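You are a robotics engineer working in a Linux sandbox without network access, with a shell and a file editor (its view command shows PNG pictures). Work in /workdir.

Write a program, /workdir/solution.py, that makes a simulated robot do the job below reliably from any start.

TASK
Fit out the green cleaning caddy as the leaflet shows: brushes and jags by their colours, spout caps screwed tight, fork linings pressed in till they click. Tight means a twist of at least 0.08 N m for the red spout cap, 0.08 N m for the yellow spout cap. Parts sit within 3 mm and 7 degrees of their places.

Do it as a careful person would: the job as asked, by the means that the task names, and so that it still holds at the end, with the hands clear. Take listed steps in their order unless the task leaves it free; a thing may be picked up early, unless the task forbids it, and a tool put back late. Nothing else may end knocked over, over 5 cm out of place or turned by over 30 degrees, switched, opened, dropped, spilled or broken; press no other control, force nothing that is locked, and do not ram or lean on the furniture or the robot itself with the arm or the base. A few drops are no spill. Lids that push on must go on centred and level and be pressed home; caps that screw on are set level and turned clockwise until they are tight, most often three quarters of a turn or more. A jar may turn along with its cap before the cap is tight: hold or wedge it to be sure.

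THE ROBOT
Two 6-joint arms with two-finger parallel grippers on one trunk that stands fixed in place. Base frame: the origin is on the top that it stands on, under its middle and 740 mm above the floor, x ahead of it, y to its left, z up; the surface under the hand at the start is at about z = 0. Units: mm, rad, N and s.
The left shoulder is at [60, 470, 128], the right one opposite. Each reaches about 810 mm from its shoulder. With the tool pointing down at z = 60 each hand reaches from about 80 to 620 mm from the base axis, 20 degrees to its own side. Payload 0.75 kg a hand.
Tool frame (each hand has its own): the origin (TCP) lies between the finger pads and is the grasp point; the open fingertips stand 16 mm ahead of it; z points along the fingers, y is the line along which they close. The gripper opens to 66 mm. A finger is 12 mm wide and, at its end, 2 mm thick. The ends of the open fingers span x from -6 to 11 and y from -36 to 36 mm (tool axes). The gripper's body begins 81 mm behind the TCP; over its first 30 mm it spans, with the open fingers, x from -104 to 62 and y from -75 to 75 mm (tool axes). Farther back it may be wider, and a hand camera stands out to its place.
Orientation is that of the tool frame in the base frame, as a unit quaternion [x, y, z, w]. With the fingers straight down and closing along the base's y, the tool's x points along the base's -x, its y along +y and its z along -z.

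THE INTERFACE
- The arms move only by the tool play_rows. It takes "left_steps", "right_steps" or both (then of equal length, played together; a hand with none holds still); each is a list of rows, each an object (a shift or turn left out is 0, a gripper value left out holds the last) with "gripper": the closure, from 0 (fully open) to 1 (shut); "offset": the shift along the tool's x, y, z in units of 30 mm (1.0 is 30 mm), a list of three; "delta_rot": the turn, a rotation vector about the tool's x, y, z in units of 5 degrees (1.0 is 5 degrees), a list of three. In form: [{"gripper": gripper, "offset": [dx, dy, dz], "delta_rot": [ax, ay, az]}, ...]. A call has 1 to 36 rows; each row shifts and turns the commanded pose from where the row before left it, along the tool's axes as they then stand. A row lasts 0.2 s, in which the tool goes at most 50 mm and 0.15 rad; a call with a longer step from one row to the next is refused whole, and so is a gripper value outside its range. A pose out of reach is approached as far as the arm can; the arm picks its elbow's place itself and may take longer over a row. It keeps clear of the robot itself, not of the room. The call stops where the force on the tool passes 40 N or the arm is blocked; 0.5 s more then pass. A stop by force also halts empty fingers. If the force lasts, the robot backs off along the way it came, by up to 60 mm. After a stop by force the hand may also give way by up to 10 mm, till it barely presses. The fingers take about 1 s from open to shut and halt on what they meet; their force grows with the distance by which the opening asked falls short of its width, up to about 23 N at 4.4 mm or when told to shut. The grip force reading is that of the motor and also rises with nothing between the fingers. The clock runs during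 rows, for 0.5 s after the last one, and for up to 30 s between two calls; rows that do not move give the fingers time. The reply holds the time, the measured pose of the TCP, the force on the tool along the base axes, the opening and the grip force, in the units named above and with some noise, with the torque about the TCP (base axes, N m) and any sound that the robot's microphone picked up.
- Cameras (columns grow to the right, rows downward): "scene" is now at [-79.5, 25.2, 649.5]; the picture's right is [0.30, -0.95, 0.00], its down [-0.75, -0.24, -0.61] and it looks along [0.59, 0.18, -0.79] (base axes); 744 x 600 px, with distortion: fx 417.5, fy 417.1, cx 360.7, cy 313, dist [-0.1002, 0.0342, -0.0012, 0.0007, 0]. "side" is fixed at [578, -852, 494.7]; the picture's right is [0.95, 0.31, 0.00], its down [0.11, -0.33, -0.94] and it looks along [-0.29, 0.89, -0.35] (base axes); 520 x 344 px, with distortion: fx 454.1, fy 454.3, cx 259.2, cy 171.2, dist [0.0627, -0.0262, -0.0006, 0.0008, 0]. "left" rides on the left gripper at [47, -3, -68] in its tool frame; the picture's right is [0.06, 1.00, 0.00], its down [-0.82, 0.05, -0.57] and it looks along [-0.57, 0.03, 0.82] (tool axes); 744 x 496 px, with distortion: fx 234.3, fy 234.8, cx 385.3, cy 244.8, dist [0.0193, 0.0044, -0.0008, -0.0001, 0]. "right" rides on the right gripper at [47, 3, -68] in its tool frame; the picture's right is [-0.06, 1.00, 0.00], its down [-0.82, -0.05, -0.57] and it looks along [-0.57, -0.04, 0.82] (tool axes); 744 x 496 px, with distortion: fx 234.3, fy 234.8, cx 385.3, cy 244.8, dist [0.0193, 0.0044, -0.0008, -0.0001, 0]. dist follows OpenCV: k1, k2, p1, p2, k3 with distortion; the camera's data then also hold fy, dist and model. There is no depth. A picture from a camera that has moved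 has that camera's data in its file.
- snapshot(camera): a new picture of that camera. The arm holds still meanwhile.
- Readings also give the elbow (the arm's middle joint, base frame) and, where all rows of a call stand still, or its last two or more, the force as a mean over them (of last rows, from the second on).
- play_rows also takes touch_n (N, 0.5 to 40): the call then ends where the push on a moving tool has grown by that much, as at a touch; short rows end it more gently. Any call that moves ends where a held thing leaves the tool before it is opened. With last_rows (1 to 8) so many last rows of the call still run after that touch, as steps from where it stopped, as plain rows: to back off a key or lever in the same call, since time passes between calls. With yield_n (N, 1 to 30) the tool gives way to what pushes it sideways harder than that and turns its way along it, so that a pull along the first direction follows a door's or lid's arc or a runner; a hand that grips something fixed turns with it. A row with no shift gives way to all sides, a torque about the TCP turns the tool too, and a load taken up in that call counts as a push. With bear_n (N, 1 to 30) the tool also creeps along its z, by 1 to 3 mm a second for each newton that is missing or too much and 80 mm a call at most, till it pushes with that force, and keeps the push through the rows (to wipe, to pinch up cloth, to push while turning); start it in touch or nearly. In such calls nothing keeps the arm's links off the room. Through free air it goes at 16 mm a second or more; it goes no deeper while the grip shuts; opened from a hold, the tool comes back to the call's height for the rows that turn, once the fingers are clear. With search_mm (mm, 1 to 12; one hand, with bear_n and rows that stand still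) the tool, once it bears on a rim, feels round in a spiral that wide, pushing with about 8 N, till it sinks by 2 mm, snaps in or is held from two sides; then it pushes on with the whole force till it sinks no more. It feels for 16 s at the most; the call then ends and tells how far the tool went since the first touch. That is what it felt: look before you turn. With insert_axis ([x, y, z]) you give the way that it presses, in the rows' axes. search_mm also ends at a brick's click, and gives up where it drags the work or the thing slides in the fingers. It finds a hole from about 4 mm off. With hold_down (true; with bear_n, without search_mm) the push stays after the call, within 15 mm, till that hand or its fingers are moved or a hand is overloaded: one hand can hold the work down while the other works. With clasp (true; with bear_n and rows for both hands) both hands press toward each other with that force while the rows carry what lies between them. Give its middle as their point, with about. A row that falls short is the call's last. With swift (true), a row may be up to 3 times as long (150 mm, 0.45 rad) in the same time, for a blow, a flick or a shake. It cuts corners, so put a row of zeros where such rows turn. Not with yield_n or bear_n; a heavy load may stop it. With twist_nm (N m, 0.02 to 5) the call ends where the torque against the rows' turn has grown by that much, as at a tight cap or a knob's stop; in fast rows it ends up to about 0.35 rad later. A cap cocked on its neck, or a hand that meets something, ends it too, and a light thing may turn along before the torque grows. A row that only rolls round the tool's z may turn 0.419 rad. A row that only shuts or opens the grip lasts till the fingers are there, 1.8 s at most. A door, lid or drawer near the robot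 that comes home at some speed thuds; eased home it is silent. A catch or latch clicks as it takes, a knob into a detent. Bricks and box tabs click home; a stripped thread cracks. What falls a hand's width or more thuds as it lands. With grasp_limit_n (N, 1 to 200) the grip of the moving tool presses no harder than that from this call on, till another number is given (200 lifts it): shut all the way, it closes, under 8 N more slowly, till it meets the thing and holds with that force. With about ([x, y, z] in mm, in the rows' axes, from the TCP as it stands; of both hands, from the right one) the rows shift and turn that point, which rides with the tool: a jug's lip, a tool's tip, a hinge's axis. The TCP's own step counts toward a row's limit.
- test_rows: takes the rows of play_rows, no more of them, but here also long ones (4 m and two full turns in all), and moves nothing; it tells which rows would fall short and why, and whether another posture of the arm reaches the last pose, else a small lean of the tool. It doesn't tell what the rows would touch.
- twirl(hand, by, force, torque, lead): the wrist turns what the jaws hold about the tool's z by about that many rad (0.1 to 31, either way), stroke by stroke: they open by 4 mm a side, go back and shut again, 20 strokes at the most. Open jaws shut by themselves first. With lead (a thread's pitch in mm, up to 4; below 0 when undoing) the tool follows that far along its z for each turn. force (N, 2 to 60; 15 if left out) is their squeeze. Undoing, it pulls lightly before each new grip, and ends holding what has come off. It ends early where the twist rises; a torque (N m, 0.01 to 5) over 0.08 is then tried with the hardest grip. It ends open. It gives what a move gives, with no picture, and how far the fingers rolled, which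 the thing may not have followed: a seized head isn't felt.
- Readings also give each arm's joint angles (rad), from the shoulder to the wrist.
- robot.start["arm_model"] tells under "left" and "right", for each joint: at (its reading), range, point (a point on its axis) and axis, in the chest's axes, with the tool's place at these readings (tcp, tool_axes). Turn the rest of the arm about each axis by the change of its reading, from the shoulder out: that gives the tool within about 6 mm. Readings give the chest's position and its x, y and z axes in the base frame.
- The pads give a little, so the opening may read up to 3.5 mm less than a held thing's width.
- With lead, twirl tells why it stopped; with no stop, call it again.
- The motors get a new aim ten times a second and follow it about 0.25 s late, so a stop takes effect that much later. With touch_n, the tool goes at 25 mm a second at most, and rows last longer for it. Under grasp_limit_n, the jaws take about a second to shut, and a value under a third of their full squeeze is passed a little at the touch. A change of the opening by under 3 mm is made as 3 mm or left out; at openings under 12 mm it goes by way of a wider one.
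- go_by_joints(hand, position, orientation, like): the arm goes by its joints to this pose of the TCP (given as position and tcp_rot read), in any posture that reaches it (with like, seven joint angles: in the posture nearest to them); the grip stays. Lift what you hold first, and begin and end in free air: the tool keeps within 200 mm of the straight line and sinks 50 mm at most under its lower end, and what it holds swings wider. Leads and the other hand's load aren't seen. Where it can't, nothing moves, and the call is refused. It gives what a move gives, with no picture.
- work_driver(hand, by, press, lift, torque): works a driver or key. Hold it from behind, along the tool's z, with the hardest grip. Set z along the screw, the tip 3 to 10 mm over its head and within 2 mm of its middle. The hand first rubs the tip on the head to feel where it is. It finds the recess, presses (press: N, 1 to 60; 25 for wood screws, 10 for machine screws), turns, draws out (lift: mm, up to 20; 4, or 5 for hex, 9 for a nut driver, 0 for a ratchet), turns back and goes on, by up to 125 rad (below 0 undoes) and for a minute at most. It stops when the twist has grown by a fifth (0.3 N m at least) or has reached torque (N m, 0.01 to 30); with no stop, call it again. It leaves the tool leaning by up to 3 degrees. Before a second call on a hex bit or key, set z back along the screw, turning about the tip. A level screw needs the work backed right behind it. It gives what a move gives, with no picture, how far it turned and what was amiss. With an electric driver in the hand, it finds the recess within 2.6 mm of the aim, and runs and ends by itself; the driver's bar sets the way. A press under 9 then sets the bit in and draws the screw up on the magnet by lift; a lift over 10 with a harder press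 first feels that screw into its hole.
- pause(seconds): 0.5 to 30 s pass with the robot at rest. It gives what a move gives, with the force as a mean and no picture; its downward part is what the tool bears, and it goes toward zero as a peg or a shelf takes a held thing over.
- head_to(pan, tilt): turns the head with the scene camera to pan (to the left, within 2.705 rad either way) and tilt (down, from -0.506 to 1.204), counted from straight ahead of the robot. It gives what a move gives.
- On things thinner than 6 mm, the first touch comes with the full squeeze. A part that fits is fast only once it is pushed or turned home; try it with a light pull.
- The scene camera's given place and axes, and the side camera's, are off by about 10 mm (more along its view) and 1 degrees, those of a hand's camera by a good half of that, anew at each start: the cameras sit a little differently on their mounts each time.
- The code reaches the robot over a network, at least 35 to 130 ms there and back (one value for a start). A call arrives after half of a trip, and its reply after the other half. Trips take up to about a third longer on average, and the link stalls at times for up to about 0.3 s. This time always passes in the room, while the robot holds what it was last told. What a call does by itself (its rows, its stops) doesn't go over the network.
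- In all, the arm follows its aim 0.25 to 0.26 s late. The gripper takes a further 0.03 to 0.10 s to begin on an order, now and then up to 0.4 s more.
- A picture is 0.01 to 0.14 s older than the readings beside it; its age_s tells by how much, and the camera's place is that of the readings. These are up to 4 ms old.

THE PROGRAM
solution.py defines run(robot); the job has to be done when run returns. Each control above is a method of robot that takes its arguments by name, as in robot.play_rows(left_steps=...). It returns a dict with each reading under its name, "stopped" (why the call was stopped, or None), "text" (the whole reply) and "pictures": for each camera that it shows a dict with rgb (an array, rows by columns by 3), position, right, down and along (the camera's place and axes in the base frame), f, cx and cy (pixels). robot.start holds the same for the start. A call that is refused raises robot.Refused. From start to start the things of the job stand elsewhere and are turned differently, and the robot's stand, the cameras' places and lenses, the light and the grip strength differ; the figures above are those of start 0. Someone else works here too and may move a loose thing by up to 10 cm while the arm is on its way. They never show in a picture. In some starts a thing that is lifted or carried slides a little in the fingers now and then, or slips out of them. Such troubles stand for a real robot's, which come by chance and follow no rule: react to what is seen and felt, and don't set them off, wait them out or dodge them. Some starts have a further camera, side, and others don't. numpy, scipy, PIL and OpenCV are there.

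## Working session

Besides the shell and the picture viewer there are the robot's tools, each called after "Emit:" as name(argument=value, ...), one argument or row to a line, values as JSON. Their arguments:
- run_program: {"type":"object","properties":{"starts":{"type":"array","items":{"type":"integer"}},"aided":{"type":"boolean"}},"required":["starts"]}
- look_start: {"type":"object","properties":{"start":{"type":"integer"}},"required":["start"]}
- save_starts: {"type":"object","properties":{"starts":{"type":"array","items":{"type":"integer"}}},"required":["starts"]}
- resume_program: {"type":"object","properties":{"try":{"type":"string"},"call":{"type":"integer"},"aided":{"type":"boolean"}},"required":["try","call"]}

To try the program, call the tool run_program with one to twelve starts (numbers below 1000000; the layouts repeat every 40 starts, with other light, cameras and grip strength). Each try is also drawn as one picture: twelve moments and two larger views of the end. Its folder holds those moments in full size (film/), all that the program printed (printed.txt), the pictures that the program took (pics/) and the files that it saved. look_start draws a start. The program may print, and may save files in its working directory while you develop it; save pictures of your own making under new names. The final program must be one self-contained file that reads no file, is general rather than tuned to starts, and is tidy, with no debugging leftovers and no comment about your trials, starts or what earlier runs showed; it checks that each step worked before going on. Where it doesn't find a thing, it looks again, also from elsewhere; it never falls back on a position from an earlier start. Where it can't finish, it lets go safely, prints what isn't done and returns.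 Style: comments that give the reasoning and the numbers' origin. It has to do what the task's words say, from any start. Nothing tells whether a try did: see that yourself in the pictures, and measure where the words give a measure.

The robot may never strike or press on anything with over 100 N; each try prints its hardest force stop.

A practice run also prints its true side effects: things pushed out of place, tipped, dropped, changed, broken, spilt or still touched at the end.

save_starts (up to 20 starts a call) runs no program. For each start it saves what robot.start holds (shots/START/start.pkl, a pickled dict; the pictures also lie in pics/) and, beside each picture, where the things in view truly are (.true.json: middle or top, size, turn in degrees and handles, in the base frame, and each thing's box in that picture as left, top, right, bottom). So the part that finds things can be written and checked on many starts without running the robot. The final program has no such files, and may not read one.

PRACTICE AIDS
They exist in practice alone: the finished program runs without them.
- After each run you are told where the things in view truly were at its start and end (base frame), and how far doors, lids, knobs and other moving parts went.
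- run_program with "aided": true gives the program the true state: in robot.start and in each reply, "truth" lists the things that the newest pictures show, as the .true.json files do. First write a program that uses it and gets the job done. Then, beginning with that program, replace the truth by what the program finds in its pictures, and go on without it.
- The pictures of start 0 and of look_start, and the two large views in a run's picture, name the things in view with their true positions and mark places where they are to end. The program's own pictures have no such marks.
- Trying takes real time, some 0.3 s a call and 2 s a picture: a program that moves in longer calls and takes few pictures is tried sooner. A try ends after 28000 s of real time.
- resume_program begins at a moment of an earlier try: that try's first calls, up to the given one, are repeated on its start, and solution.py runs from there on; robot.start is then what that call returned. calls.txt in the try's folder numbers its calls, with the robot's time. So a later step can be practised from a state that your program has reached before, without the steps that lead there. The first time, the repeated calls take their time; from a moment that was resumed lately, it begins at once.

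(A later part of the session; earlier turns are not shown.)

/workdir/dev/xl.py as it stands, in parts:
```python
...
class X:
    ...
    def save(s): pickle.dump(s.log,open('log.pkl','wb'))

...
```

```bash
cd /workdir; cat runs/033_start217/pics/1134_left.json | head -c 600; echo; python3 - <<'E'
import glob,os
from PIL import Image,ImageDraw
n=lambda f:int(os.path.basename(f).split('_')[0])
fs=sorted([f for f in glob.glob('runs/033_start217/pics/*.png') if 1072<=n(f)<=1262],key=n)
print([os.path.basename(f) for f in fs])
fs=fs[:20]
W,H=465,310
im=Image.new('RGB',(4*W,((len(fs)+3)//4)*H))
for i,f in enumerate(fs):
    t=Image.open(f).convert('RGB').resize((W,H)); ImageDraw.Draw(t).text((4,4),os.path.basename(f),fill=(255,0,255))
    im.paste(t,((i%4)*W,(i//4)*H))
im.save('dev/fork217_sheet.png'); print(im.size)
E
```

```text
{"position": [253.5, 31.2, 209.8], "right": [-0.0812, 0.9963, 0.0293], "down": [0.6333, 0.0289, 0.7734], "along": [0.7697, 0.0813, -0.6332], "f": 234.3, "cx": 385.3, "cy": 244.8, "fy": 234.8, "dist": [0.0193, 0.0044, -0.0008, -0.0001, 0], "model": "radial", "age_s": 0.091}
['1072_left.png', '1075_left.png', '1081_left.png', '1085_left.png', '1091_left.png', '1098_left.png', '1134_left.png', '1161_left.png', '1188_left.png', '1217_left.png', '1226_left.png', '1230_left.png', '1233_left.png', '1237_left.png', '1240_left.png', '1243_left.png', '1247_left.png', '1250_left.png', '1253_left.png', '1256_left.png', '1259_left.png', '1262_left.png']
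(1860, 1550)
```

View /workdir/dev/fork217_sheet.png

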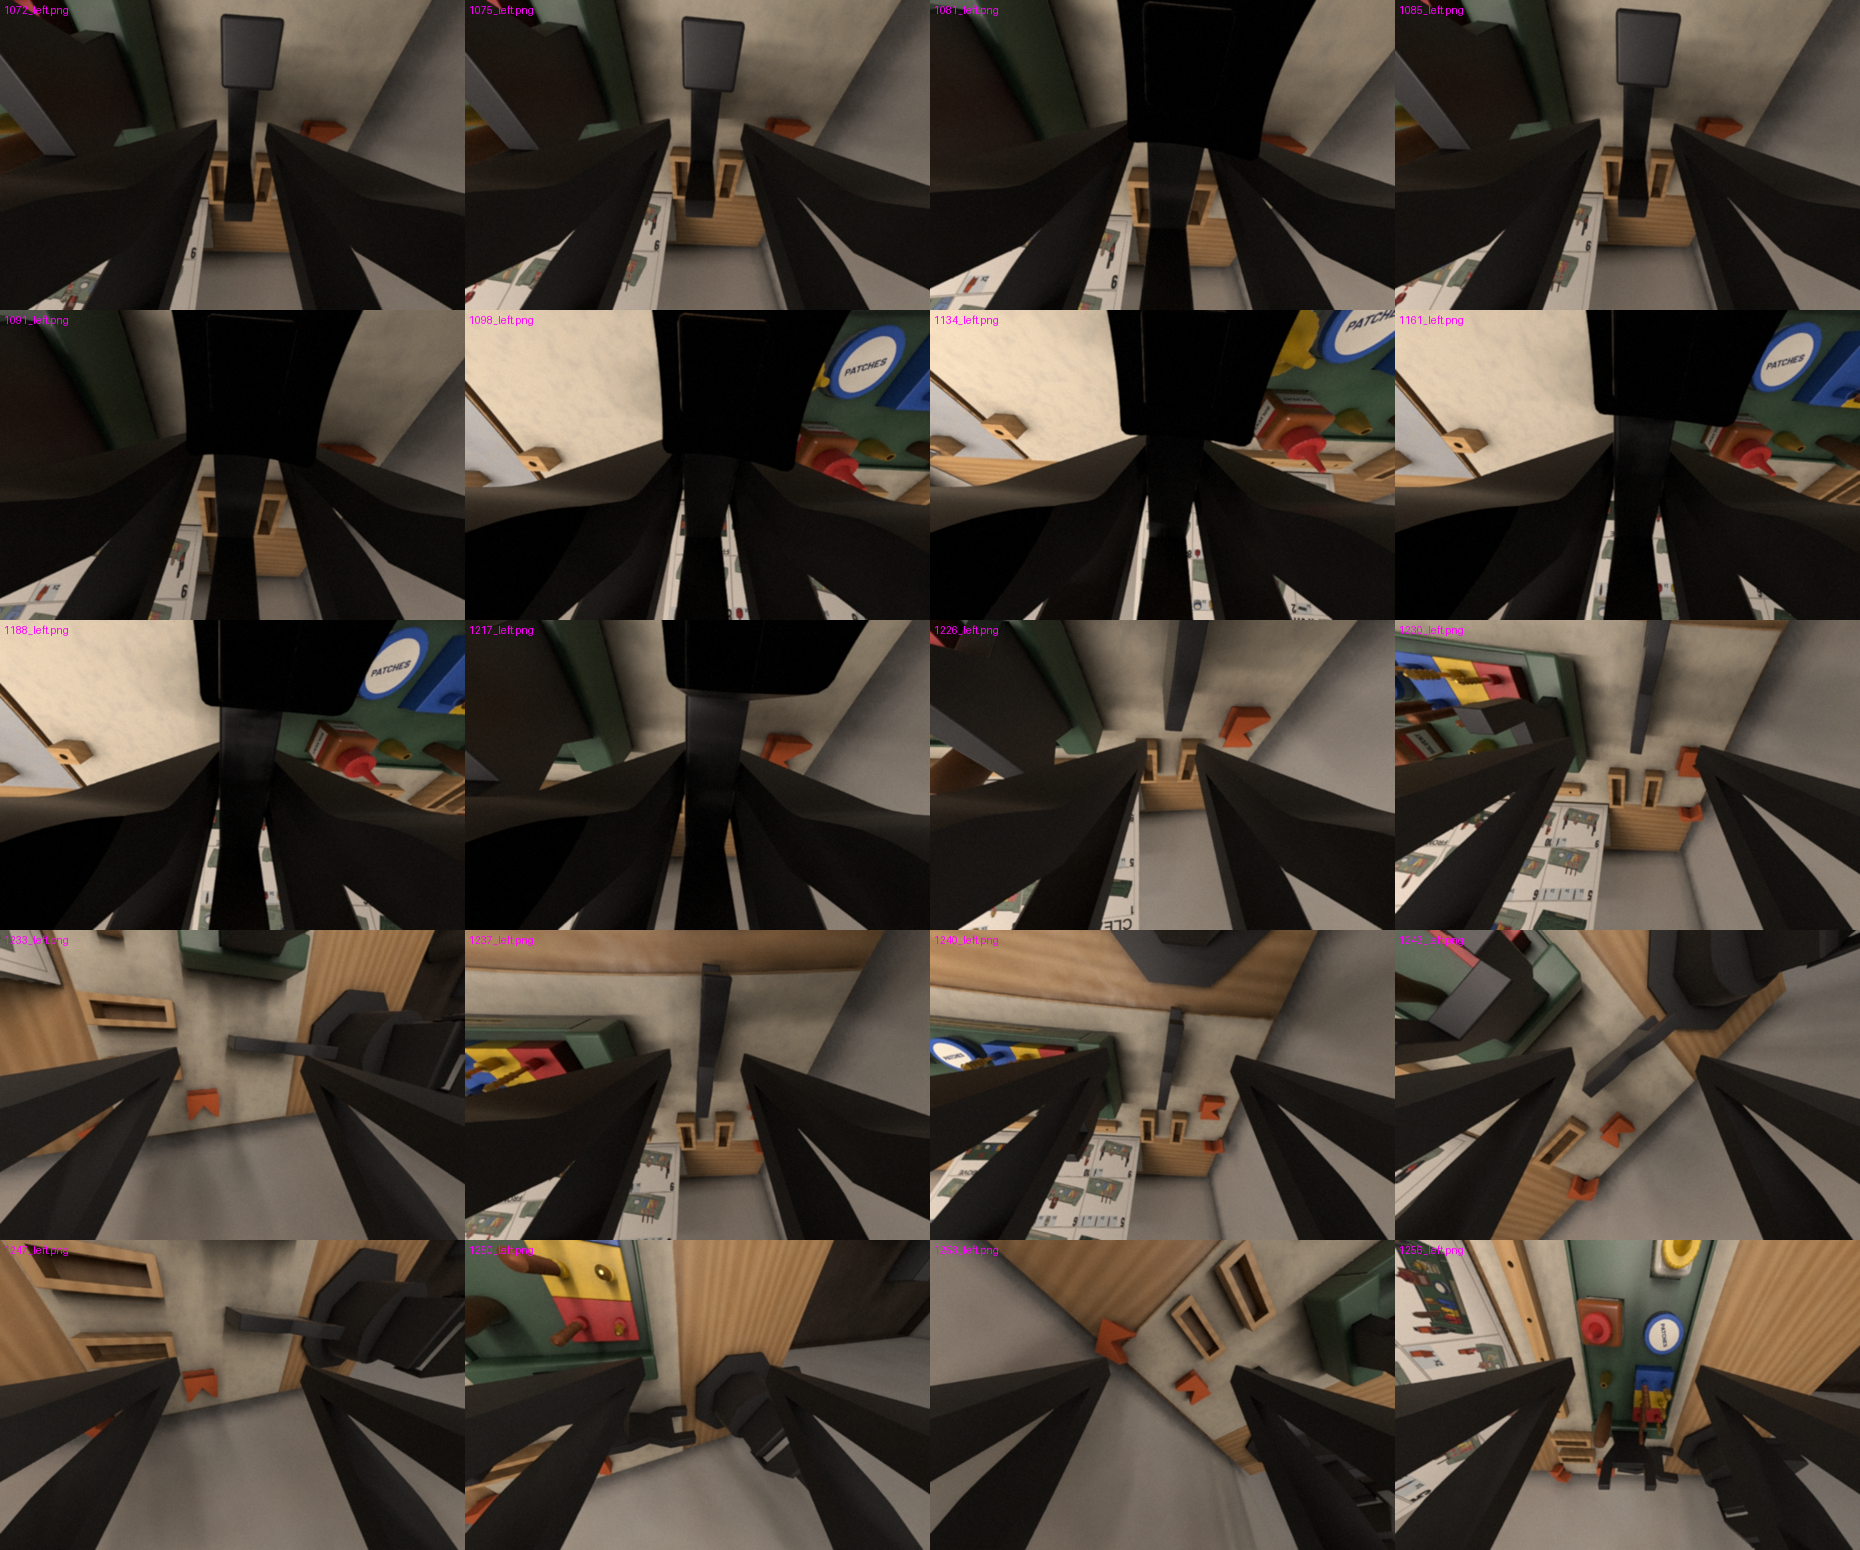

